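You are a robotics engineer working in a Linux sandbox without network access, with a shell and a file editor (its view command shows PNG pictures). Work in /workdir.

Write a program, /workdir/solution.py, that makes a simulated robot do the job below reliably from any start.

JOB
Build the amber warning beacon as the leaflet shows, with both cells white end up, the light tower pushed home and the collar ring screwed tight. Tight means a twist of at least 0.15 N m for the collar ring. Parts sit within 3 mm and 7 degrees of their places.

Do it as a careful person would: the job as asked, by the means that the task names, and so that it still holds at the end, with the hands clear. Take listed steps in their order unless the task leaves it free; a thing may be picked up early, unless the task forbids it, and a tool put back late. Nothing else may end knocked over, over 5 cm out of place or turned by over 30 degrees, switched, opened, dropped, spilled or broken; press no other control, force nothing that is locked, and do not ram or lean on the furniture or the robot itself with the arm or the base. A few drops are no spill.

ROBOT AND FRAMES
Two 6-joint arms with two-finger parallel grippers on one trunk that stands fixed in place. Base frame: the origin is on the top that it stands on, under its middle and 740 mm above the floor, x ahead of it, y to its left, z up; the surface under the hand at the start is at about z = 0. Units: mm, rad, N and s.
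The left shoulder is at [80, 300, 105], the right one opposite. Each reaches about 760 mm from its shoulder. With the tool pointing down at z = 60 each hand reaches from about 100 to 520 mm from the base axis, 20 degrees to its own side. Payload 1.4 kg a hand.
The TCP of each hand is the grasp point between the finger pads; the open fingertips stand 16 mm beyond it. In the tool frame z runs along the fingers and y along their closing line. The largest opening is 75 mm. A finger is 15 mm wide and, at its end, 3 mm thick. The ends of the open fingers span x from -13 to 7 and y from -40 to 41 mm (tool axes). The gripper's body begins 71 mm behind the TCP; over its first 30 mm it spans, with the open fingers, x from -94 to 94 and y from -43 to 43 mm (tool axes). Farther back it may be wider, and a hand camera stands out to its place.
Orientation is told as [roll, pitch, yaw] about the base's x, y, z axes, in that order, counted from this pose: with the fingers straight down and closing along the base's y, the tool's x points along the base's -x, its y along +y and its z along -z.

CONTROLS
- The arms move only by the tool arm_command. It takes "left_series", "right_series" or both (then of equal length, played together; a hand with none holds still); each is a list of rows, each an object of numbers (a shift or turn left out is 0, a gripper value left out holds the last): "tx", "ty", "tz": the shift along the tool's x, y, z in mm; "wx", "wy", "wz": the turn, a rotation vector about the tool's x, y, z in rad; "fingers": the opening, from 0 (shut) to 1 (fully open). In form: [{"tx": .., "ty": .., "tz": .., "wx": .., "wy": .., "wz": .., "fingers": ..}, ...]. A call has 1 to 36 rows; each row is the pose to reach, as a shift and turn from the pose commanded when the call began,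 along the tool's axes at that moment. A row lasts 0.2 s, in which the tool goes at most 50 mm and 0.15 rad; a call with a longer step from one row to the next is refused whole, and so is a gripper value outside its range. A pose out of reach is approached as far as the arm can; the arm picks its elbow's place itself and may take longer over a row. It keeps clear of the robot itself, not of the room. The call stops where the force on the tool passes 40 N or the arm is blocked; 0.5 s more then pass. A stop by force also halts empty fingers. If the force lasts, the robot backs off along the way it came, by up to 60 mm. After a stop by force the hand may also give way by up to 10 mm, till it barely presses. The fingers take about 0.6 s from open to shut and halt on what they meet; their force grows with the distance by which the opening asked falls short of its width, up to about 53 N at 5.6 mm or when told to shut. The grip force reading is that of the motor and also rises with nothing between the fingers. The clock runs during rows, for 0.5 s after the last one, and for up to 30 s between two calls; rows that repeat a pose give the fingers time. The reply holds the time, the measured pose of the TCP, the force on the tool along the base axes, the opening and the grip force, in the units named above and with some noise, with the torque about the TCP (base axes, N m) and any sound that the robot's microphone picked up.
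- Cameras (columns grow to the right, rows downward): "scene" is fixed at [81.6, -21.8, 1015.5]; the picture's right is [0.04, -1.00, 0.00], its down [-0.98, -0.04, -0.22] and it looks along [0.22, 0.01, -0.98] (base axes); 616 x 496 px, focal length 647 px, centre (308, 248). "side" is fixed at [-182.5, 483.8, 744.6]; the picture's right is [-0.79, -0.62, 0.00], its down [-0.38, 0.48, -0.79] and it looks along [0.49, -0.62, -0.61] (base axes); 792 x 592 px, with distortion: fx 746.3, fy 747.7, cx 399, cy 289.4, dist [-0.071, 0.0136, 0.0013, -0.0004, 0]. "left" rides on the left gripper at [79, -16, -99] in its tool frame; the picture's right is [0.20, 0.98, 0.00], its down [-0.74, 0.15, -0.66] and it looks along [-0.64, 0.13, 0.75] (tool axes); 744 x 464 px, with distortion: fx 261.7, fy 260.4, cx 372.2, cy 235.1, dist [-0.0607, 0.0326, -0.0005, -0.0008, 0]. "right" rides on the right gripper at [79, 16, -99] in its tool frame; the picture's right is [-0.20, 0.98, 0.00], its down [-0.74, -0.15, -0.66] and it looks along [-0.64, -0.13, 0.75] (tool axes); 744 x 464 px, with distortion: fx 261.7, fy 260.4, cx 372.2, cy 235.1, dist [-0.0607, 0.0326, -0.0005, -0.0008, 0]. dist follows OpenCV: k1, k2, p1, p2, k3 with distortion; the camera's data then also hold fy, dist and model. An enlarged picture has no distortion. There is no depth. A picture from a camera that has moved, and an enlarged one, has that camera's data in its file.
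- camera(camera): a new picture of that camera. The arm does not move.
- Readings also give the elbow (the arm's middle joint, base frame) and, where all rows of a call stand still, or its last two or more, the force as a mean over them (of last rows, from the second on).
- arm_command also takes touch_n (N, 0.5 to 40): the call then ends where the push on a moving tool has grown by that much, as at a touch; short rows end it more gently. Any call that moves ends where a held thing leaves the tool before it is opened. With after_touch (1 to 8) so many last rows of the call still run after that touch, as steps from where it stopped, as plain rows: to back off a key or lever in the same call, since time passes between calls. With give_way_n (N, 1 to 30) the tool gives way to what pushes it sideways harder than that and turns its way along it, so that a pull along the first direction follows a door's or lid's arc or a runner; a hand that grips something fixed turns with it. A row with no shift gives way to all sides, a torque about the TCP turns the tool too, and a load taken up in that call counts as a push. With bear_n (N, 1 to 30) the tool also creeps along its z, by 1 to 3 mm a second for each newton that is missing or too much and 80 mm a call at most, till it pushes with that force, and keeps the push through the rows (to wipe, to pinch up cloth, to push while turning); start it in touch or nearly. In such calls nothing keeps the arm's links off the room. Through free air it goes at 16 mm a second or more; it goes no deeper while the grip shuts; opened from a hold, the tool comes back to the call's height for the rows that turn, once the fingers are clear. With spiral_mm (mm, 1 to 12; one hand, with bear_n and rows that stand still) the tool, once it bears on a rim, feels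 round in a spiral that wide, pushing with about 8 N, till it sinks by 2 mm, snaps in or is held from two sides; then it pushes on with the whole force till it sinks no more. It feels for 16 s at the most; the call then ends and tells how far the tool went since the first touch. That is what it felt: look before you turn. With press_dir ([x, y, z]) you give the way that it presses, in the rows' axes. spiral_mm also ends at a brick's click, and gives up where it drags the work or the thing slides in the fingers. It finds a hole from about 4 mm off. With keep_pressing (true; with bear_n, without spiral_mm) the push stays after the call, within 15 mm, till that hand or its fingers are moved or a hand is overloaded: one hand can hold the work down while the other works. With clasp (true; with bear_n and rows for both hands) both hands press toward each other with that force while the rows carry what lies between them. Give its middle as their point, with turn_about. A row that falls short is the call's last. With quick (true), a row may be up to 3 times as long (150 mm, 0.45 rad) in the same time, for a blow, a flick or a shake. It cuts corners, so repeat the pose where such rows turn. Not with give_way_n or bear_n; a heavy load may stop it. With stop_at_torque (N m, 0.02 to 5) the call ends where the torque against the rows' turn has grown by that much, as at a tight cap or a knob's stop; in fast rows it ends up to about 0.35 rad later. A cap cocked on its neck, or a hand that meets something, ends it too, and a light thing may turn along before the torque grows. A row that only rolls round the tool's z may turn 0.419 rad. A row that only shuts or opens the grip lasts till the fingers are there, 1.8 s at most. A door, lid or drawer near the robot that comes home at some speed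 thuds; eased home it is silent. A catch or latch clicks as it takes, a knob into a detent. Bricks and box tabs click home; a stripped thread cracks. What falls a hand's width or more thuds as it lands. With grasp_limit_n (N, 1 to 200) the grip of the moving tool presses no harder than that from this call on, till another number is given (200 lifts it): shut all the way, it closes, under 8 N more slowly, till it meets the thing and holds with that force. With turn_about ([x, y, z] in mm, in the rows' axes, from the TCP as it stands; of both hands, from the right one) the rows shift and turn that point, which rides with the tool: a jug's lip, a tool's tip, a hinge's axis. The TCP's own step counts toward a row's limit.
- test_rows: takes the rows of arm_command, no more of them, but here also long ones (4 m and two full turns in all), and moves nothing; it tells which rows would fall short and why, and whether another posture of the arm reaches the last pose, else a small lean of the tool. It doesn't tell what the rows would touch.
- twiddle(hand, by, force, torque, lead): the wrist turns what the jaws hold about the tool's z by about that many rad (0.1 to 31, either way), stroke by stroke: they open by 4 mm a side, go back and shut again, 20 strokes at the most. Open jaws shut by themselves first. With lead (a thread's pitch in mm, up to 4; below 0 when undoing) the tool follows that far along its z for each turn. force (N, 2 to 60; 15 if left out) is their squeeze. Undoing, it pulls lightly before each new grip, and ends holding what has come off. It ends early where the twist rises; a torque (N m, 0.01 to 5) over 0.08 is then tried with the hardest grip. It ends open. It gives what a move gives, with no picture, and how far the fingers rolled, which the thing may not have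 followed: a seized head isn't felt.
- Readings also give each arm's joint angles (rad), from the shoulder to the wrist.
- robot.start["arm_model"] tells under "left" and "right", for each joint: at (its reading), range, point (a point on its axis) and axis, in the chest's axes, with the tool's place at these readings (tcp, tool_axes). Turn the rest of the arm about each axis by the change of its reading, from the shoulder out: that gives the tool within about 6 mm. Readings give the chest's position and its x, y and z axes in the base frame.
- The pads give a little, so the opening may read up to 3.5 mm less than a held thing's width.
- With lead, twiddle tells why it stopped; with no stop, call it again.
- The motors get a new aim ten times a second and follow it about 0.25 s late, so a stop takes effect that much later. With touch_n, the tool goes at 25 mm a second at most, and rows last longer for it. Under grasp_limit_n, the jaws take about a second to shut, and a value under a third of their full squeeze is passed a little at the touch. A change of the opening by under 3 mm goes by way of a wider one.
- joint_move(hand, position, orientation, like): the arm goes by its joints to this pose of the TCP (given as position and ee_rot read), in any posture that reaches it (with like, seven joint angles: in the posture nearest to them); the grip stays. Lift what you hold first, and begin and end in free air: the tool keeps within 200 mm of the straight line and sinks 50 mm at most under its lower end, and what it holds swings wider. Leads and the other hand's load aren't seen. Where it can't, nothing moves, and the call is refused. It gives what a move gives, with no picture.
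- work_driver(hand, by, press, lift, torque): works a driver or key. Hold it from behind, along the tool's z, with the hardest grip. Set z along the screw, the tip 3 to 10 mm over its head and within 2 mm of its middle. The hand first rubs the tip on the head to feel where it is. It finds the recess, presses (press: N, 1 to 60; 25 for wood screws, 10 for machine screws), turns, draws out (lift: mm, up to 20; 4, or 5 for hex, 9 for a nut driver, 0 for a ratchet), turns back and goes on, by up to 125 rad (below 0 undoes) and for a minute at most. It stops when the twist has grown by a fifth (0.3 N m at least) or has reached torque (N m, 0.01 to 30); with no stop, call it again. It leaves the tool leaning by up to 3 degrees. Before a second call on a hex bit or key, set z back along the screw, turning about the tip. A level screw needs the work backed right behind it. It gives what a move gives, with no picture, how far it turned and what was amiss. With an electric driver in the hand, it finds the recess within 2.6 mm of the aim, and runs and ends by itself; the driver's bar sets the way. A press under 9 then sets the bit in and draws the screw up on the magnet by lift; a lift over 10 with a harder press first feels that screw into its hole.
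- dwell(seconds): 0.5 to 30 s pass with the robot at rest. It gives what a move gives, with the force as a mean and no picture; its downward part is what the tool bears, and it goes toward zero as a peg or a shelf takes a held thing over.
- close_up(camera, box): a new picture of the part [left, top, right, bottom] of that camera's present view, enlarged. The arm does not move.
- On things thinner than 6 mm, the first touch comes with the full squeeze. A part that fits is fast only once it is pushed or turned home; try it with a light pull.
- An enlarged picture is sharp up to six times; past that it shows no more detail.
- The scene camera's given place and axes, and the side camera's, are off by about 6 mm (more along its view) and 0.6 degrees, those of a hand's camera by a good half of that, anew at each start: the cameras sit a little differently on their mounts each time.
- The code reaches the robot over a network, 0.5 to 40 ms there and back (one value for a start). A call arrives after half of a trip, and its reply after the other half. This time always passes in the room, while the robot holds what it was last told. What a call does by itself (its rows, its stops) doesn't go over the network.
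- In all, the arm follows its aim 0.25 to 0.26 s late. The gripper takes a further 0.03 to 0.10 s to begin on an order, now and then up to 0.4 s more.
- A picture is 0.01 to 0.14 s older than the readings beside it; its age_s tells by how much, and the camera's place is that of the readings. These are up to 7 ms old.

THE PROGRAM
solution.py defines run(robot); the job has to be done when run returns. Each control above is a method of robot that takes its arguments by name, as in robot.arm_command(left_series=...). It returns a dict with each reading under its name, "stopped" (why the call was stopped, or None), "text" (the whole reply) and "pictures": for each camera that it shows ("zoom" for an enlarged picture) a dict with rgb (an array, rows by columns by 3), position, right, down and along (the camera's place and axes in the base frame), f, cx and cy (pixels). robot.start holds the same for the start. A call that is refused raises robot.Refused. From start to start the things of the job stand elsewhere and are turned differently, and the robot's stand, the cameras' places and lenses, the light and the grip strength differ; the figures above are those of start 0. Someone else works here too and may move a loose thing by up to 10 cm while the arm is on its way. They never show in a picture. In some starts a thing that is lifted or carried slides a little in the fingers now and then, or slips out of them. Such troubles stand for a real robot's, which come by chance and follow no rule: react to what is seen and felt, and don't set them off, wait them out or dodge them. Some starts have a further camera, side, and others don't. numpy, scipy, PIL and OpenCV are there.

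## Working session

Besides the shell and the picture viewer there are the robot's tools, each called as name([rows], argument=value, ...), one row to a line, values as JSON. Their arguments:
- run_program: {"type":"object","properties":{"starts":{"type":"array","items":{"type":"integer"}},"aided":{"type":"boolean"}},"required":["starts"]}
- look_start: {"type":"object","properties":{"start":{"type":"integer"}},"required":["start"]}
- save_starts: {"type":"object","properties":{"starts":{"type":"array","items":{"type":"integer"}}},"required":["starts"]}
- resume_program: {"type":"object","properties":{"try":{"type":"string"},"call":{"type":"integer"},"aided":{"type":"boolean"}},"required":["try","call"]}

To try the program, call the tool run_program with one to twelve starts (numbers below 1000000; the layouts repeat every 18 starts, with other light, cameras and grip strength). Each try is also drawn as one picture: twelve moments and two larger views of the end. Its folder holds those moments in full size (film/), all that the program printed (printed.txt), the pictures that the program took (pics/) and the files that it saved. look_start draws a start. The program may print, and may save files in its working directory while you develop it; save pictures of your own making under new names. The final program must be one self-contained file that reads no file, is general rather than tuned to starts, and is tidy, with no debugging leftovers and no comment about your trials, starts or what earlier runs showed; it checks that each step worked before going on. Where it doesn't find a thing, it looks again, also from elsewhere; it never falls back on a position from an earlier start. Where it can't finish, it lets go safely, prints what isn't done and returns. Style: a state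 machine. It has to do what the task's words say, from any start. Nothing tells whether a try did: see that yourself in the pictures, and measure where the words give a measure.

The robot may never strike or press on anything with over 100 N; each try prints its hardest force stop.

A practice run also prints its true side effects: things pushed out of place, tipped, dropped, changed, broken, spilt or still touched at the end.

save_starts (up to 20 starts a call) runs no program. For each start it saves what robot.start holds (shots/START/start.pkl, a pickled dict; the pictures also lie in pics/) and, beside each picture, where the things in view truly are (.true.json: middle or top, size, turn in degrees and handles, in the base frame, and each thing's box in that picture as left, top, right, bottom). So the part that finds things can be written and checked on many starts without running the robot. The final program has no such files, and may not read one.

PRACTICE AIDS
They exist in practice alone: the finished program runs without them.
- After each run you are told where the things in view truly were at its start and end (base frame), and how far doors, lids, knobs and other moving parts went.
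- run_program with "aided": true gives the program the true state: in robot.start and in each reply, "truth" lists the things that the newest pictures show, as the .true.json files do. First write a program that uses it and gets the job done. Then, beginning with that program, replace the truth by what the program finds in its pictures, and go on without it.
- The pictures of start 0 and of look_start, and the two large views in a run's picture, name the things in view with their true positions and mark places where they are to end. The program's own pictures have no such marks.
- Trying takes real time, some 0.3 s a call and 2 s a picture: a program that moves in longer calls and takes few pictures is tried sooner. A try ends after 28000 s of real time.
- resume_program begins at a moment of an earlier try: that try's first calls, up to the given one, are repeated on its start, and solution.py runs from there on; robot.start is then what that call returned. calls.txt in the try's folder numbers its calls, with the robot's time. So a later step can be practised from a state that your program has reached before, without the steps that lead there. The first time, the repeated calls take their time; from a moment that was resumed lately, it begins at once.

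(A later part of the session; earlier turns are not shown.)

```bash
cd /workdir && wc -l src/*.py && cat src/50_plan.py
```

```text
    29 src/00_head.py
    73 src/05_geom.py
   165 src/10_shapes.py
    98 src/12_parts.py
   176 src/20_vision.py
   323 src/30_arm.py
    83 src/35_calib.py
   184 src/40_world.py
   239 src/45_survey.py
   271 src/50_plan.py
   463 src/60_skills.py
   237 src/70_job.py
  2341 total
# ---------------------------------------------------------------- choosing grasps and places

class Handling:
    """How a kind of part is taken and put in: its width, the height of the fingertips above its foot (`lying`: along
    it), how much wider the fingers open to take it and to leave it, and their force. On the way down it is lined up
    at the heights `stops` above its seat, it could catch on a rim at `entry`, and it is let go at one of `releases`."""

    def __init__(self, width, tips, spare, clear, force, stops=(), entry=None, releases=(0,), lying=None):
        self.width, self.tips, self.spare, self.clear, self.force = width, tips, spare, clear, force
        self.stops, self.entry, self.releases, self.lying = stops, entry, releases, lying


HANDLING = {
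    "base": Handling(54.6, 22.0, 20, 20, 25),
    "cell": Handling(15.0, 18.0, 16, 4.5, 20, (26, 18), NECK_TOP - WELL_FLOOR, (3, 7, 10), lying=19.5),
    "board": Handling(12.0, 4.6, 16, 5, 20, (20, 11), POST_TIP - POST_SHOULDER),
    "tower": Handling(13.0, 14.0, 16, 5, 30, (22, 12.5), None, (3,), lying=10.5),
    "seal": Handling(49.7, -6.3, 14, 11, 0, (68, 26, 11), None, (7.0,)),
    "lens": Handling(44.0, 22.0, 20, 12, 15, (62, 24, 7), 3.3, lying=42.0),
    "collar": Handling(58.5, 8.0, 16, 13, 20, (72, 44, 14), 10, (1,)),
}
TIP_EDGE, TIP_HALF = np.array([1.15, 0, FINGERTIP]), 5.85
YAWS, SKEWS, HOVER = np.arange(24) * 15 * DEG, np.array([0, -13, 13, -26, 26]) * DEG, 25.0


class Grasp:
    """The pose of the tool in a part's frame, at the `approach` and (`local`) once the closing fingers have turned
    the part by `skew`. Grasps of one `family` lead to the same choice of poses at the seat."""

    def __init__(self, part, tip, yaw, pitch, width, cost, family, skew=0.0):
        turn = rot(UP * yaw) @ rot([0, pitch, 0]) @ TOOL_DOWN
        tool = frame(tip + UP * TIP_HALF * abs(np.sin(pitch)) - turn @ TIP_EDGE, turn)
        self.local, self.width, self.family = inverse(part.pose) @ tool, width, family
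        self.approach = inverse(part.pose) @ upright(tip, skew) @ frame(-tip) @ tool
        self.cost = cost + 12 * max(abs(self.local[2, 1]) - 0.05, 0) + 5 * abs(skew)
        handling = HANDLING[part.kind]
        self.opening = min(width + (handling.clear if part.parent else handling.spare) + 26 * abs(skew), FULL_OPENING)
        self.rise = max(part.points[:, 2].max() - tip[2], 0) + 14


def grasps(part):
    handling, pose, skews = HANDLING[part.kind], part.pose, [0.0] if part.parent else SKEWS
    if part.lying:
        footward = np.arctan2(-pose[1, 2], -pose[0, 2])
        tip = apply(pose, UP * handling.lying) * [1, 1, 0] + UP * max(pose[2, 3] - 5.0, 1.8)
        return [Grasp(part, tip, footward + back * np.pi, pitch * DEG, handling.width,
                      abs(pitch - (35 if back else -35)) / 30 + 3 * back, (back, pitch), skew)
                for skew in skews for back in (0, 1) for pitch in (-35, -30, -24, -18, -12, -6, 0, 12, 24, 30, 35)]
    tip, pitches = pose[:3, 3] + UP * handling.tips, (0, -12, -24, -35, 15)
    if part.soft:
        tip[2] = max(tip[2], 1.3 + max(floor for floor in (-9, 0, HOLDER_TOP, 44.5) if floor < max(pose[2, 3], 0) + 3))
    if part.kind in ("board", "tower"):
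        widths = (12.0, 17.0) if part.kind == "board" else (13.0, 13.0)
        return [Grasp(part, tip, yaw_of(pose) + k * np.pi / 2, pitch * DEG, widths[k % 2], abs(pitch) / 25, (k, pitch), skew)
                for skew in skews for k in range(4) for pitch in pitches]
    return [Grasp(part, tip, yaw_of(pose) + yaw, pitch * DEG, handling.width, abs(pitch) / 25,
                  (yaw, pitch) if part.shape.period else pitch) for yaw in YAWS for pitch in pitches]


def bearing(part):
    """How a held part sits in the tool frame. A soft one that has slid along one finger will right itself."""
    if not part.soft:
        return part.local
    return frame(part.local[:3, 3], rot(np.cross(part.local[:3, 2], unit(part.local[:3, 2] * [1, 0, 1]))) @ part.local[:3, :3])


class Plan:
    """An arm takes a part by `grasp` and puts it at `seat` on the base, or else down at `spot` on the table."""

    def __init__(self, arm, grasp, seat=None, release=0.0, spot=None):
        self.arm, self.grasp, self.seat, self.release, self.spot = arm, grasp, seat, release, spot


class Planner:
    def __init__(self, world):
        self.world, self.arms, self.base = world, world.arms, world.base
        self.shunned = []

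    def strain(self, arm, tool, opening, gap, load=None, skip=()):
        """How awkward a pose of the tool is; infinite where it is out of reach or nearer than `gap` to anything.
        Postures near those in which something went wrong count as more awkward."""
        q = arm.joints_for(tool, 3 * DEG)
        if q is None or lowest(self.world.hand(arm, q, opening)) < 1.2:
            return np.inf
        room = self.world.room(arm, q, opening, load, skip)
        if room < gap:
            return np.inf
        return (2 * max(0, 1 - arm.slack(q) / (20 * DEG)) ** 2 + 2 * max(0, 1 - room / (4 * gap)) ** 2
                + 0.15 * abs(q[5]) + 0.15 * abs(q[4])
                + sum(np.exp(-norm(q - failed) ** 2 / 0.1) for other, failed in self.shunned if other is arm))

    def pick_cost(self, arm, part, tool, grasp):
        gap = 0.5 if part.parent else 3.0
        skip = [part, self.world.holder] if part.soft and tool[2, 3] > FINGERTIP + 10 else [part]
        cost = grasp.cost + self.strain(arm, tool, grasp.opening, gap, skip=skip)
        if cost < np.inf:
            cost += 0.3 * self.strain(arm, shifted(tool, UP * grasp.rise), grasp.opening, 1.5 * gap, skip=skip)
        return cost

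    def seats(self, part):
        """Where a part may go, in the base's frame."""
        fitted = [other for other in self.world.parts if other.fitted]
        if part.kind == "cell":
            taken = [other.local[0, 3] for other in fitted if other.kind == "cell"]
            places = [(x, 0, WELL_FLOOR) for x in (-WELL_X, WELL_X) if all(abs(x - other) > 5 for other in taken)]
        else:
            places = [(0, 0, SEAT_HEIGHTS[part.kind])]
        return [upright(place, yaw) for place in places for yaw in ((0, np.pi) if part.shape.period else YAWS)]

    def best_seat(self, arm, part, local, width, enough=0.0, gap=1.0):
        """The cost, seat and height of release that suit a part held with the tool at `local`."""
        handling, best = HANDLING[part.kind], (np.inf, None, None)
        opening = min(width + handling.clear, FULL_OPENING)
        for seat, (rank, release) in itertools.product(self.seats(part), enumerate(handling.releases)):
            tool = self.base.pose @ seat @ local
            cost = 0.5 * rank
            if cost < best[0]:
                cost += self.strain(arm, shifted(tool, UP * release), opening, gap, skip=[part])
            if cost < best[0]:
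                cost += 0.3 * self.strain(arm, shifted(tool, UP * handling.stops[0]), opening, 2 * gap, skip=[part])
            if cost < best[0]:
                best = cost, seat, release
            if best[0] < enough:
                break
        return best

    def picks(self, part, arms):
        """The best way of taking a part for each arm and family of grasps, as (cost, arm, grasp), best first."""
        best = {}
        for arm, grasp in itertools.product(arms, grasps(part)):
            cost = self.pick_cost(arm, part, part.pose @ grasp.approach, grasp) + arm.handicap
            if cost < best.get((arm, grasp.family), [np.inf])[0]:
                best[arm, grasp.family] = cost, arm, grasp
        return sorted(best.values(), key=first)

    def direct(self, part):
        """The best plan that takes a part from where it is to its seat, if there is one."""
        best = np.inf, None
        for cost, arm, grasp in self.picks(part, self.arms):
            if cost < best[0]:
                more, seat, release = self.best_seat(arm, part, grasp.local, grasp.width)
                if cost + more < best[0]:
                    best = cost + more, Plan(arm, grasp, seat, release)
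        return best

    def spots(self, part, ideal):
        """Free places on the table, those nearest to `ideal` first."""
        reach = np.linalg.norm(part.points[:, :2] - part.pose[:2, 3], axis=1).max()
        places = np.array([(x, y, 2.0) for x in range(130, 421, 15) for y in range(-480, 121, 15)], float)
        for thing in self.world.fixtures + self.world.obstacles + self.world.parts:
            if not carried_by(thing, [part]):
                places = places[thing.shape.distance(apply(inverse(thing.pose), places)) > reach + thing.margin + 20]
        return places[np.argsort(np.linalg.norm(places[:, :2] - ideal[:2], axis=1))] * [1, 1, 0]

    def moved(self, part, place, turn):
        """The pose of a part when it is turned and set down at another place on the table."""
        height = part.pose[2, 3] if part.lying else 0.0
        return frame(place + UP * height, rot(UP * turn) @ part.pose[:3, :3])

    def finals(self, part, within=0.0):
        """The grasps by which a part can be put on its seat, as (cost, arm, grasp): the best, and all within so much."""
        options = [(grasp.cost + arm.handicap, arm, grasp) for arm, grasp in itertools.product(self.arms, grasps(part))]
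        seat_costs, found, best = {}, [], np.inf
        for cost, arm, grasp in sorted(options, key=first):
            if cost > best + within:
                break
            if (arm, grasp.family) not in seat_costs:
                seat_costs[arm, grasp.family] = self.best_seat(arm, part, grasp.local, grasp.width, enough=0.5)[0]
            found.append((cost + seat_costs[arm, grasp.family], arm, grasp))
            best = min(best, found[-1][0])
        return sorted((item for item in found if item[0] < min(best + within + 1e-6, np.inf)), key=first)

    def carry(self, part, picks, pose, limit):
        """The best of these picks by which a part can also be set down at `pose`, as a plan."""
        costs = [(cost + self.pick_cost(arm, part, pose @ grasp.local, grasp) - grasp.cost, arm, grasp)
                 for cost, arm, grasp in picks]
        cost, arm, grasp = min(costs, key=first, default=(np.inf, None, None))
        return Plan(arm, grasp, spot=pose) if cost < np.inf and cost < picks[0][0] + limit else None

    def staged(self, part):
        """A plan that sets a part down where and how it can be taken straight to its seat, if there is one."""
        finals, picks = self.finals(part, 0.3), self.picks(part, self.arms)[:4]
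        finals = finals[::max(1, len(finals) // 6)]
        for limit in (0.8, 2.0, 6.0) if finals and picks else ():
            foot = finals[0][1].foot
            ideal = foot + unit((part.pose[:3, 3] - foot) * [1, 1, 0]) * 310
            for place, turn in itertools.product(self.spots(part, ideal)[:120:4], sorted(wrapped(YAWS), key=abs)):
                pose = self.moved(part, place, turn)
                if any(self.pick_cost(arm, part, pose @ grasp.local, grasp) < grasp.cost + limit for _, arm, grasp in finals):
                    plan = self.carry(part, picks, pose, limit)
                    if plan:
                        return plan
        return None

    def aside(self, arm, part):
        """A free place at which the held part can be laid down, or else be let go as it is, close to the table."""
        spots = self.spots(part, arm.foot + unit((part.middle - arm.foot) * [1, 1, 0]) * 300)[:160:8]
        as_held, opening = shifted(part.pose, -UP * part.points[:, 2].min()), min(arm.opening + 12, FULL_OPENING)
        postures = [posture for posture in POSTURES[part.kind] if posture[2, 3] < 10] + [as_held]
        for posture, drop, place, yaw in itertools.product(postures, (0, 4, 10), spots, YAWS):
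            spot = shifted(posed(part.shape, posture, place, yaw), UP * drop)
            if all(self.strain(arm, shifted(spot, UP * height) @ inverse(part.local), opening, 3, skip=[part]) < 2
                   for height in (0, HOVER)):
                return spot
        raise Setback(f"no place to lay the {part.kind} down")

    def astride(self, yaw, tips, base=None):
        """The tool pointing down along the beacon's axis, with the fingertips at this height."""
        turn, base = rot(UP * yaw) @ TOOL_DOWN, self.base.pose if base is None else base
        return frame(apply(base, UP * tips) - turn @ TIP_EDGE, turn)

    def outward(self, arm):
        return float(np.arctan2(*(self.base.pose[:3, 3] - arm.foot)[1::-1]))

    def free_yaws(self, arm):
        """The longest run of yaws, in clockwise order, through which the hand can turn astride the beacon."""
        yaws = self.outward(arm) + np.arange(120, -121, -6) * DEG
        runs = itertools.groupby(yaws, lambda yaw: self.strain(arm, self.astride(yaw, 45), 72, 8, skip=[self.base]) < np.inf)
        return max((list(run) for free, run in runs if free), key=len, default=[])

    def stroke(self, arm):
        yaws = self.free_yaws(arm)
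        if len(yaws) < 12:
            raise Setback("no room to turn the hand about the beacon")
        return yaws

    def hemmed_in(self, part):
        """Whether there is no easy way to take a part."""
        return all(self.pick_cost(arm, part, part.pose @ grasp.approach, grasp) > grasp.cost + 2.5
                   for arm, grasp in itertools.product(self.arms, grasps(part)))

    def site_cost(self, pose, parts, limit=np.inf):
        """How awkward it is to fit these parts with the base at this pose."""
        base, mark = self.base, self.base.mark
        base.mark = Landmark(pose, NUDGED)
        strokes = len(self.free_yaws(self.arms[0]))
        total = 4 * max(0, 1 - strokes / 34) if strokes > 15 else np.inf
        for part in sorted(parts, key=lambda part: not part.lying):
            if total < limit:
                total += min(map(first, self.finals(part)), default=np.inf) + 8 * self.hemmed_in(part)
        base.mark = mark
        return total

    def site(self, parts):
        """A plan that sets the base where these parts are easier to fit; None if it stands well enough."""
        base, picks = self.base, self.picks(self.base, self.arms)
        best = self.site_cost(base.pose, parts) - 1.2, None
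        if not picks or best[0] < 0.4 * len(parts) - 1.2:
            return None
        foot, here = self.arms[0].foot, base.pose[:3, 3] * [1, 1, 0]
        ideal = foot + unit((here - foot) * [1, 1, 0]) * 285
        for place, side in itertools.product([here, *self.spots(base, ideal)[:240:6]], (-30 * DEG, 30 * DEG)):
            turn = wrapped(np.arctan2(*(place - foot)[1::-1]) + side - yaw_of(base.pose), np.pi)
            pose, effort = self.moved(base, place, turn), norm(place - here) / 300
            cost = effort + self.site_cost(pose, parts, best[0] - effort)
            plan = self.carry(base, picks[:12], pose, 2.0) if cost < best[0] else None
            if plan:
                best = cost, plan
        return best[1]

    def viewpoints(self, arm, part, yaws=(0, -0.7, 0.7, -1.4, 1.4)):
        """Poses of the tool from which the hand's camera sees a part well, the best first."""
        target = part.middle + UP * self.world.top(part)
        outward = np.arctan2(*(target - arm.foot)[1::-1])
        for gap, yaw, pitch in itertools.product((40, 60, 85), yaws, (0, -18, -35, -50)):
            turn = rot(UP * (outward + yaw)) @ rot([0, pitch * DEG, 0]) @ TOOL_DOWN
            tool = frame(target - turn @ [12, 0, FINGERTIP + gap], turn)
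            if self.strain(arm, tool, FULL_OPENING, 12) < 3:
                yield tool
```

```bash
cd /workdir && cat src/60_skills.py
```

```text
# ---------------------------------------------------------------- looking, taking and putting

MIN_QUALITY, RECOGNISED, GOOD = 0.45, 0.55, 0.66
PINCH = 0.95
GIVE = 0.23
GRIP_DOUBT = np.array([0.5, 0.3, 0.5, 0.015, 0.03, 0.015])
SLIP_DOUBT = np.array([2.5, 0.6, 2.5, 0.03, 0.12, 0.03])
SEAT_DOUBT = np.array([1.0, 1.0, 2.0, 0.04, 0.04, 0.04])
ASKEW = np.array([4.0, 4.0, 4.0, 0.14, 0.14, 0.14])


def turned_doubt(spread, pose):
    """The covariance, in base axes, of deviations that are given along the axes of a pose."""
    axes = np.kron(np.eye(2), pose[:3, :3])
    return (axes * spread ** 2) @ axes.T


def find_askew(view, shape, result):
    """Tries whether a thing that fits poorly has tilted; gives the better fit."""
    if result.quality >= GOOD:
        return result
    tilted = find(view, shape, result.pose, np.diag(ASKEW ** 2))
    return tilted if tilted.quality > max(result.quality + 0.15, RECOGNISED) else result


def over(pose, height, part):
    """The pose of the tool at which the part that it holds is so high over a pose."""
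    return shifted(pose, UP * height) @ inverse(bearing(part))


class Hands:
    """The skills that the job is made of."""

    def __init__(self, link):
        self.link = link
        self.arms = [Arm(link, "right"), Arm(link, "left")]
        self.world, self.calibration = World(self.arms), Calibration(self.arms)
        self.planner, self.base = Planner(self.world), self.world.base
        self.grip, self.width, self.pinched = None, None, HANDLING["seal"].width - 0.7

    def look(self, arm, *parts, astray=0.0):
        """Measures parts in one enlarged picture; `astray` allows for their having moved by so many mm.
        Gives their poses as they are seen from the hand, and None for a part that is not seen."""
        extra = np.diag((astray * np.array([1, 1, 0.2, 0.002, 0.002, 0.03]) / 3) ** 2)
        doubts = {part: self.doubt(arm, part) + extra for part in parts}
        pad = 2 + 3 * np.sqrt(max(max(doubt[0, 0], doubt[1, 1]) for doubt in doubts.values()))
        view, tool = arm.snap(np.vstack([part.points for part in parts]), pad), arm.pose
        fingers, results = (Shape([], [Fingers(arm.opening, 1.2)]), tool), {}
        for part, doubt in doubts.items():
            view.screens = [fingers] + [(other.shape, other.pose) for other in self.world.parts if other is not part
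                                        and other.margin < 5 and norm(other.middle - part.middle) < 100
                                        and not (part.rough and other.parent is part)]
            expected = results[part.parent].pose @ part.local if part.parent in results else part.pose
            result = self.recognise(view, part, doubt) if part.rough else find(view, part.shape, expected, doubt)
            if part.soft and part is arm.held and result.quality < 0.9:
                slid = [find(view, part.shape, shifted(expected, -UP * drop), doubt) for drop in (4, 8, 12)]
                result = max([result, *slid], key=lambda result: result.quality)
            if part.parent or part.soft:
                level, result = result, find_askew(view, part.shape, result)
                if result is not level and not part.parent:
                    part.rest(result.pose, ASKEW)
            if result.quality >= (RECOGNISED if part.rough else MIN_QUALITY):
                results[part] = result
        seen = {part: inverse(tool) @ result.pose for part, result in results.items()}
        for part, result in results.items():
            result.pose = arm.pose @ seen[part]
            if part is arm.held:
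                seen[part] = self.update_grip(arm, result)
            elif part.mark is not None:
                shift = (result.pose - part.pose)[:2, 3]
                if shift @ np.linalg.solve((doubts[part] - extra)[:2, :2], shift) > 9:
                    part.rest(levelled(part.mark.guess, result.pose), NUDGED)
                self.calibration.add(arm, part.mark, result)
                part.margin = 0.0
        return [arm.pose @ seen[part] if part in seen else None for part in parts]

    def recognise(self, view, part, doubt):
        """Finds out how a part rests that only the fixed cameras have seen."""
        place = part.middle
        poses = [posed(part.shape, posture, place, yaw_of(part.pose @ inverse(posture))) for posture in POSTURES[part.kind]]
        results = [find(view, self.world.figure(part), pose, doubt) for pose in poses]
        best = np.argmax([result.quality - 0.03 * rank for rank, result in enumerate(results)])
        result, pose = results[best], poses[best]
        pose = levelled(pose, result.pose)
        part.rest(shifted(pose, place - middle_of(part.shape, pose)), part.mark.spread)
        return result

    def doubt(self, arm, part):
        if part.mark is not None:
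            return self.calibration.doubt(arm, part.mark)
        return turned_doubt(SLIP_DOUBT, arm.pose) if part is arm.held else np.diag(SEAT_DOUBT ** 2)

    def update_grip(self, arm, result):
        """Weighs a sighting of the held part against how it was taken. A part that has slid is taken as seen, and
        so is one that is held too lightly to stay put."""
        tool = arm.pose
        prior, noise = turned_doubt(GRIP_DOUBT, tool), fit_noise(result, arm.camera[:3, 3])
        change = twist_to(tool @ self.grip, result.pose)
        weighed = np.linalg.solve(prior + noise, change)
        if change @ weighed > 20 or arm.held.soft:
            self.grip = arm.held.local = inverse(tool) @ result.pose
        else:
            arm.held.local = inverse(tool) @ nudged(tool @ self.grip, prior @ weighed)
        return arm.held.local

    def must_see(self, arm, *parts):
        poses = self.look(arm, *parts)
        if any(pose is None for pose in poses):
            poses = self.look(arm, *parts, astray=15)
        for part, pose in zip(parts, poses):
            if pose is None:
                raise Missing(part)
        return poses

    def visit(self, arm, viewpoint):
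        self.world.travel(arm, viewpoint, FULL_OPENING)
        if len(arm.mount_fixes) < 4:
            arm.find_fingers()

    def inspect(self, *parts):
        """Looks at parts from close by, from one side after another; gives their poses as they are seen."""
        missing = parts[0]
        for arm in sorted(self.arms, key=lambda arm: not arm.calibrated):
            viewpoints = list(itertools.islice(self.planner.viewpoints(arm, parts[0]), 0, 9, 4))
            for number, viewpoint in enumerate(viewpoints):
                self.visit(arm, viewpoint)
                poses = self.look(arm, *parts, astray=8 * number)
                missing = next((part for part, pose in zip(parts, poses) if pose is None), None)
                if missing is None:
                    if not arm.calibrated:
                        self.calibrate(arm, parts[0])
                    return poses
            if viewpoints:
                break
        raise Missing(missing)

    def calibrate(self, arm, part):
        """Looks at a part from several sides."""
        for yaw in (-0.9, 0.9, 0.0):
            viewpoint = next(self.planner.viewpoints(arm, part, [yaw]), None)
            if viewpoint is not None:
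                self.visit(arm, viewpoint)
                self.must_see(arm, part)
        if not arm.mount_fixes:
            raise Setback(f"the {arm.side} hand's camera does not make out the fingers")
        arm.calibrated = True

    def pick(self, arm, part, grasp):
        self.world.travel(arm, shifted(part.pose @ grasp.approach, UP * grasp.rise), grasp.opening)
        arm.open_to(grasp.opening)
        pose, = self.must_see(arm, part)
        if norm(twist_to(arm.pose, shifted(pose @ grasp.approach, UP * grasp.rise))[:3]) > 1.5:
            arm.glide(shifted(pose @ grasp.approach, UP * grasp.rise), tolerance=2.0)
        arm.glide(shifted(pose @ grasp.approach, UP * 4))
        pose, = self.must_see(arm, part)
        arm.glide(pose @ grasp.approach, step=3, tolerance=0.8)
        pose, = self.must_see(arm, part)
        if norm(twist_to(arm.pose, pose @ grasp.approach)[:3]) > 3:
            raise Setback(f"the fingers are not round the {part.kind}")
        if part.mark is not None:
            pose = nudged(pose, 0.5 * twist_to(pose, part.pose))
        if part.soft:
            self.pinch(arm, grasp.width)
        else:
            self.close(arm, grasp.width, HANDLING[part.kind].force)
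        if not -5 < arm.opening - grasp.width < 2.5:
            arm.open_to(grasp.opening)
            raise Missing(part)
        part.ride(arm, pose @ grasp.approach @ inverse(grasp.local))
        part.local[:3, 3] -= [0, apply(part.local, grasp.local[:3, 3])[1], 0]
        arm.held, self.grip, self.width = part, part.local, arm.opening
        if part.soft:
            self.try_hold(arm, part)
        else:
            arm.rise(grasp.rise, step=8)
            self.must_see(arm, part)

    def try_hold(self, arm, part):
        """Lifts the seal ring a little, and puts it back if it has slid down the fingers."""
        spot, depth = upright(part.pose[:3, 3], yaw_of(part.pose)), part.local[2, 3]
        arm.rise(16, step=45)
        self.must_see(arm, part)
        if part.local[2, 3] > depth + 2.5:
            self.lower(arm, spot)
            raise Setback(f"the {part.kind} slid in the fingers")

    def close(self, arm, width, force):
        """Closes the fingers on something this wide."""
        arm.stay(2, width + 4.5)
        arm.stay(1, 0, grasp_limit_n=force)

    def pinch(self, arm, width):
        """Closes the fingers anew until they barely press; the seal ring squashes and slides out of a firmer grip."""
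        for attempt in range(24):
            arm.stay(2, width + 4.5)
            forces = []
            for fingers in (self.pinched, None, None):
                arm.stay(1, fingers)
                forces.append(arm.grip_force)
            force = np.mean(forces[1:])
            if PINCH - 0.55 < force < PINCH + 0.55 + 0.03 * attempt and forces[0] < force + 1:
                return
            self.pinched = np.clip(self.pinched + np.clip((force - PINCH) / 11, -0.1, 0.3), width - 2.2, width + 0.8)

    def holds(self, arm):
        """Whether the part that was taken is still between the fingers."""
        if arm.held.soft:
            return self.look(arm, arm.held, astray=6)[0] is not None and arm.held.local[2, 3] < FINGERTIP + SEAL_HEIGHT + 1
        return arm.opening > self.width - 4

    def release(self, arm, spare):
        """Opens the fingers by so much; the grip is let off before its limit is lifted."""
        opening, arm.held = min(arm.opening + spare, FULL_OPENING), None
        arm.stay(2, opening)
        arm.stay(1, opening, grasp_limit_n=NO_LIMIT)
        arm.open_to(opening)

    def withdraw(self, arm):
        """Draws the hand, with what it holds, straight up until it is above everything that is close to it."""
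        load = arm.held and (arm.held.shape, arm.held.local)
        hand = self.world.hand(arm, arm.joints, arm.opening, load)
        near = [part for part in self.world.parts if not carried_by(part, [arm]) and not part.lost
                and norm(part.middle[:2] - arm.pose[:2, 3]) < 50]
        height = max([part.points[:, 2].max() for part in near], default=20) + 12 - lowest(hand)
        if height > 0:
            arm.rise(height)

    def put_down(self, arm, spot):
        part = arm.held
        self.world.travel(arm, over(spot, HOVER, part))
        self.look(arm, part)
        arm.glide(over(spot, 4, part))
        self.lower(arm, spot)

    def lower(self, arm, spot):
        """Sets the held part down on a spot close below it."""
        part = arm.held
        arm.glide(over(spot, -0.5, part), step=2, adapt=False)
        self.release(arm, min(HANDLING[part.kind].spare, 12))
        part.rest(spot, NUDGED * [2, 2, 1, 1, 1, 2])
        self.withdraw(arm)
        self.must_see(arm, part)

    def target(self, arm, part):
        """Looks at the held part and at what it goes on, and gives its seat as seen from the hand. The board is of
        no help when it is seen edge on."""
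        if part.kind == "tower" and unit(arm.camera[:3, 3] - part.pose[:3, 3])[2] > 0.4:
            board = self.world.part("board")
            _, pose, _ = self.must_see(arm, self.base, board, part)
            turn = np.pi * round((yaw_of(part.seat) - yaw_of(board.local)) / np.pi)
            return upright(apply(pose, UP * SOCKET_TOP), yaw_of(pose) + turn)
        return self.must_see(arm, self.base, part)[0] @ part.seat

    def align(self, arm, part, height, tolerance, bias=0.0):
        """Corrects, look by look, until the held part is right over its seat, shifted by `bias`; gives that place."""
        lever = {"board": 14, "tower": 4}.get(part.kind, 0)
        for _ in range(10):
            target = shifted(self.target(arm, part), bias)
            twist = twist_to(arm.pose @ bearing(part), shifted(target, UP * height))
            if norm(twist[:2]) + lever * abs(twist[5]) < tolerance and abs(twist[2]) < 1.8 and norm(twist[3:5]) < 0.035:
                return target
            if self.planner.strain(arm, over(target, height, part), arm.opening, 0.2, skip=[part]) == np.inf:
                raise Setback(f"the {part.kind} has slid too far in the fingers")
            arm.glide(over(target, height, part), step=5)
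            tolerance *= 1.12
        raise Setback(f"the {part.kind} cannot be lined up with its seat")

    def insert(self, arm, part, release):
        """Lowers the held part, step by step and under the eye of the hand's camera, to `release` mm over its seat."""
        *stops, last = HANDLING[part.kind].stops
        self.world.travel(arm, over(self.base.pose @ part.seat, stops[0], part))
        for height, below in zip(stops, stops[1:] + [last]):
            arm.glide(over(self.align(arm, part, height, 1.5 if height == stops[0] else 0.9), below, part), step=5)
        target = self.enter(arm, part) if HANDLING[part.kind].entry else self.align(arm, part, last, 0.45)
        if part.soft:
            release = max(FINGERTIP - part.local[2, 3], 0) + 0.7
        if (part.pose - target)[2, 3] > release + 0.5:
            arm.glide(over(target, release, part), step=2, adapt=False)
        self.unsettle()

    def enter(self, arm, part):
        """Lowers the held part past the rim on which it could catch, and gives its seat. If it does catch, its
        height is known, which tells how far the camera has misjudged it along the line of sight."""
        handling, misjudged, sight = HANDLING[part.kind], 0.0, 0 * UP
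        for feel in (0, 0, 1.2, -1.2, 2.4, -2.4):
            target = self.align(arm, part, handling.stops[-1], 0.45, (misjudged + feel) * sight * [1, 1, 0])
            arm.glide(over(target, handling.entry - 5.3, part), step=1.5, adapt=False)
            seat = self.target(arm, part)
            height, sight = (part.pose - seat)[2, 3], unit(part.pose[:3, 3] - arm.camera[:3, 3])
            if height < handling.entry - 2:
                return target
            misjudged = np.clip((height - handling.entry) / sight[2], -1.5, 1.5)
            arm.rise(handling.stops[-1] + 1 - height, step=3)
        raise Setback(f"the {part.kind} does not go in")

    def unsettle(self):
        """The base has been touched, and may stand a little differently now."""
        self.base.rest(levelled(self.base.mark.guess, self.base.pose), NUDGED)
        self.base.margin = 0.0

    def press_home(self, arm, pose):
        """Pushes straight down on the thing at this pose, harder and harder; tells whether it was heard to snap in."""
        start, point, self.link.sounds = arm.pose, pose[:3, 3], []

        def level():
            return frame([*start[:2, 3], arm.pose[2, 3] - 0.5], start[:3, :3])

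        for force in (3, 6, 8, 10, 12, 14, 17, 20):
            arm.push(level(), force, point)
            if self.link.sounds:
                arm.push(level(), force + 4, point)
                break
        arm.push(shifted(level(), UP * (0.5 + GIVE * force)), 0, point)
        return any("snap" in sound or "click" in sound for sound in self.link.sounds)

    def plug(self, arm, part):
        """Pushes the held tower home; tells whether it snapped in. Blades that stand beside their slots are slid
        about. They are not lifted, because they take the board along as soon as they are in."""
        start, axes = arm.pose, (self.base.pose @ part.seat)[:3, :2]
        for shift in ((0, 0), (0, 2.2), (0, -2.2), (3, 0), (-3, 0)):
            if any(shift):
                arm.push(frame([*(start[:3, 3] + axes @ shift)[:2], arm.pose[2, 3]], start[:3, :3]), 1.5, part.pose[:3, 3])
            if self.press_home(arm, part.pose):
                return True
        return False

    def press_on(self, arm, part):
        """Pushes a part home with the fingertips on its top."""
        yaws, top = self.planner.stroke(arm), self.world.top(part)
        self.world.travel(arm, self.planner.astride(yaws[len(yaws) // 2], top + 14), 3)
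        for height in (6, 0.5):
            axis = upright(self.must_see(arm, self.base, part)[1][:3, 3] * [1, 1, 0])
            arm.glide(self.planner.astride(yaws[len(yaws) // 2], top + height, axis), step=3)
        self.press_home(arm, shifted(axis, UP * top))
        self.unsettle()
        self.withdraw(arm)

    def set_on_thread(self, arm, part):
        """Lets the held collar sink until it rests on the thread."""
        start = arm.pose
        for _ in range(3):
            arm.push(frame([*start[:2, 3], arm.pose[2, 3] - 1.5], start[:3, :3]), 2, part.pose[:3, 3], rows=2)
        arm.push(frame([*start[:2, 3], arm.pose[2, 3] + 0.5], start[:3, :3]), 0, part.pose[:3, 3], rows=1)

    def straddle(self, arm, yaw, tips, opening):
        """Brings the open fingers down on both sides of the beacon; gives the base's pose as seen from there."""
        outward, tool = self.planner.outward(arm), arm.pose
        height, now = tool[2, 3] - FINGERTIP, outward + wrapped(yaw_of(tool @ frame(rotation=TOOL_DOWN)) - outward)
        if norm(twist_to(tool, self.planner.astride(now, height))[[0, 1, 3, 4]] * [1, 1, 50, 50]) < 6:
            arm.open_to(opening)
            yaws = np.linspace(now, yaw, int(abs(yaw - now) / (7.5 * DEG)) + 2)[1:]
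            path = [arm.joints_for(self.planner.astride(between, height)) for between in yaws]
            if any(q is None for q in path) or arm.play(path):
                raise Setback(f"the {arm.side} hand could not turn about the beacon")
        else:
            self.withdraw(arm)
            self.world.travel(arm, self.planner.astride(yaw, self.world.top(self.base) + 8), opening)
            arm.open_to(opening)
        for tolerance in (None, 0.8) if arm.pose[2, 3] - FINGERTIP > tips + 10 else (0.8,):
            pose = upright(self.must_see(arm, self.base)[0][:3, 3])
            arm.glide(self.planner.astride(yaw, tips + (0 if tolerance else 8), pose), step=8, tolerance=tolerance)
        return pose

    def centre_seal(self, arm):
        """Closes the fingers lightly on the thread below the seal ring, which pushes it to the middle; twice, crosswise."""
        yaws = self.planner.stroke(arm)
        for index in (max(len(yaws) // 2 - 7, 0), min(len(yaws) // 2 + 8, len(yaws) - 1)):
            self.straddle(arm, yaws[index], 41, 62)
            arm.stay(1, 0, grasp_limit_n=8)
            self.release(arm, 13)
            self.unsettle()
        arm.rise(34)


# ---------------------------------------------------------------- screwing the collar

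FREE_PRESS, HARD_PRESS = 8.0, 21.0
SNUG, JAMMED, TIGHT, AMPLE = 0.09, 0.2, 0.24, 0.34
COLLAR_HOME = 35.0


class Screwing:
    """Turns the collar stroke by stroke. The hand presses down so that the mat holds the base, and the twist is
    told by how far the soft wrist trails its aim, less what it trails while the collar runs free."""

    def __init__(self, hands, arm):
        self.hands, self.arm, self.planner = hands, arm, hands.planner
        self.collar, self.base = hands.world.part("collar"), hands.base
        self.free_lags, self.turned, self.axis = [], 0.0, None

    def height(self):
        """Measures the collar; gives the height of its foot on the base."""
        base, collar = self.hands.must_see(self.arm, self.base, self.collar)
        self.collar.local = self.collar.seat = frame(UP * (inverse(base) @ collar)[2, 3])
        return self.collar.local[2, 3]

    def take(self, yaw):
        self.axis = self.hands.straddle(self.arm, yaw, self.collar.local[2, 3] + HANDLING["collar"].tips, 71)
        self.hands.close(self.arm, HANDLING["collar"].width, NO_LIMIT)
        if abs(self.arm.opening - HANDLING["collar"].width) > 4:
            self.leave()
            raise Setback("the fingers did not close on the collar")

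    def leave(self):
        """Takes the press and the twist off, and lets go."""
        arm = self.arm
        yaw, tips = yaw_of(arm.pose @ frame(rotation=TOOL_DOWN)), arm.pose[2, 3] - FINGERTIP - self.axis[2, 3]
        q = arm.joints_for(self.planner.astride(yaw, tips + 1, self.axis))
        arm.play([arm.joints if q is None else q] * 2, adapt=False)
        self.hands.release(arm, 13.5)
        self.hands.unsettle()

    def turn(self, yaws, press):
        """Turns through these yaws; gives the twist in N m by which the wrist then trails, clockwise."""
        arm, tips = self.arm, self.arm.pose[2, 3] - FINGERTIP - self.axis[2, 3] - 0.3
        path = [arm.joints_for(self.planner.astride(yaw, tips, self.axis)) for yaw in yaws]
        if any(q is None for q in path) or arm.play([arm.straining(q, press, self.axis[:3, 3]) for q in path], adapt=False):
            self.leave()
            raise Setback("the hand was stopped while it turned the collar")
        return STIFFNESS[5] * (arm.solve(arm.command, strict=False)[5] - arm.joints[5])

    def twist(self, lag):
        return lag - (np.median(self.free_lags) if len(self.free_lags) > 3 else 0.15)

    def run_down(self):
        """One stroke; tells whether the collar has begun to bind."""
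        yaws, binds = self.planner.stroke(self.arm), False
        self.take(yaws[0])
        for piece in np.array_split(yaws[1:], round(len(yaws) / 6)):
            lag = self.turn(piece, FREE_PRESS if self.turned > np.pi else FREE_PRESS / 2)
            self.turned += len(piece) * 6 * DEG
            binds = self.twist(lag) > (SNUG if self.collar.local[2, 3] < COLLAR_HOME + 1.8 else JAMMED)
            if binds:
                break
            self.free_lags.append(lag)
        self.leave()
        return binds

    def back_off(self):
        """Undoes the collar until it has dropped back to the start of the thread."""
        while self.turned > -np.pi / 2:
            yaws = self.planner.stroke(self.arm)[::-1]
            self.take(yaws[0])
            for piece in np.array_split(yaws[1:], 3):
                self.turn(piece, FREE_PRESS)
            self.leave()
            self.turned -= abs(yaws[-1] - yaws[0])
        self.turned = 0.0

    def tighten(self):
        """Turns on in small steps under a hard press; gives the twist that the collar has taken."""
        yaws, twists = self.planner.stroke(self.arm), [0.0]
        start = yaws[max(len(yaws) // 2 - 5, 0)]
        self.take(start)
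        for press in np.linspace(0, HARD_PRESS, 4)[1:]:
            self.turn([start] * 2, press)
        for yaw in np.arange(start, max(start - 64 * DEG, yaws[-1]), -4 * DEG)[1:]:
            twists.append(self.twist(self.turn([yaw] * 2, HARD_PRESS)))
            if min(twists[-2:]) > AMPLE or sum(twist > TIGHT for twist in twists) > 4:
                break
        self.turn([yaw_of(self.arm.pose @ frame(rotation=TOOL_DOWN))] * 2, HARD_PRESS / 2)
        self.leave()
        return float(np.mean(twists[-2:]))
```

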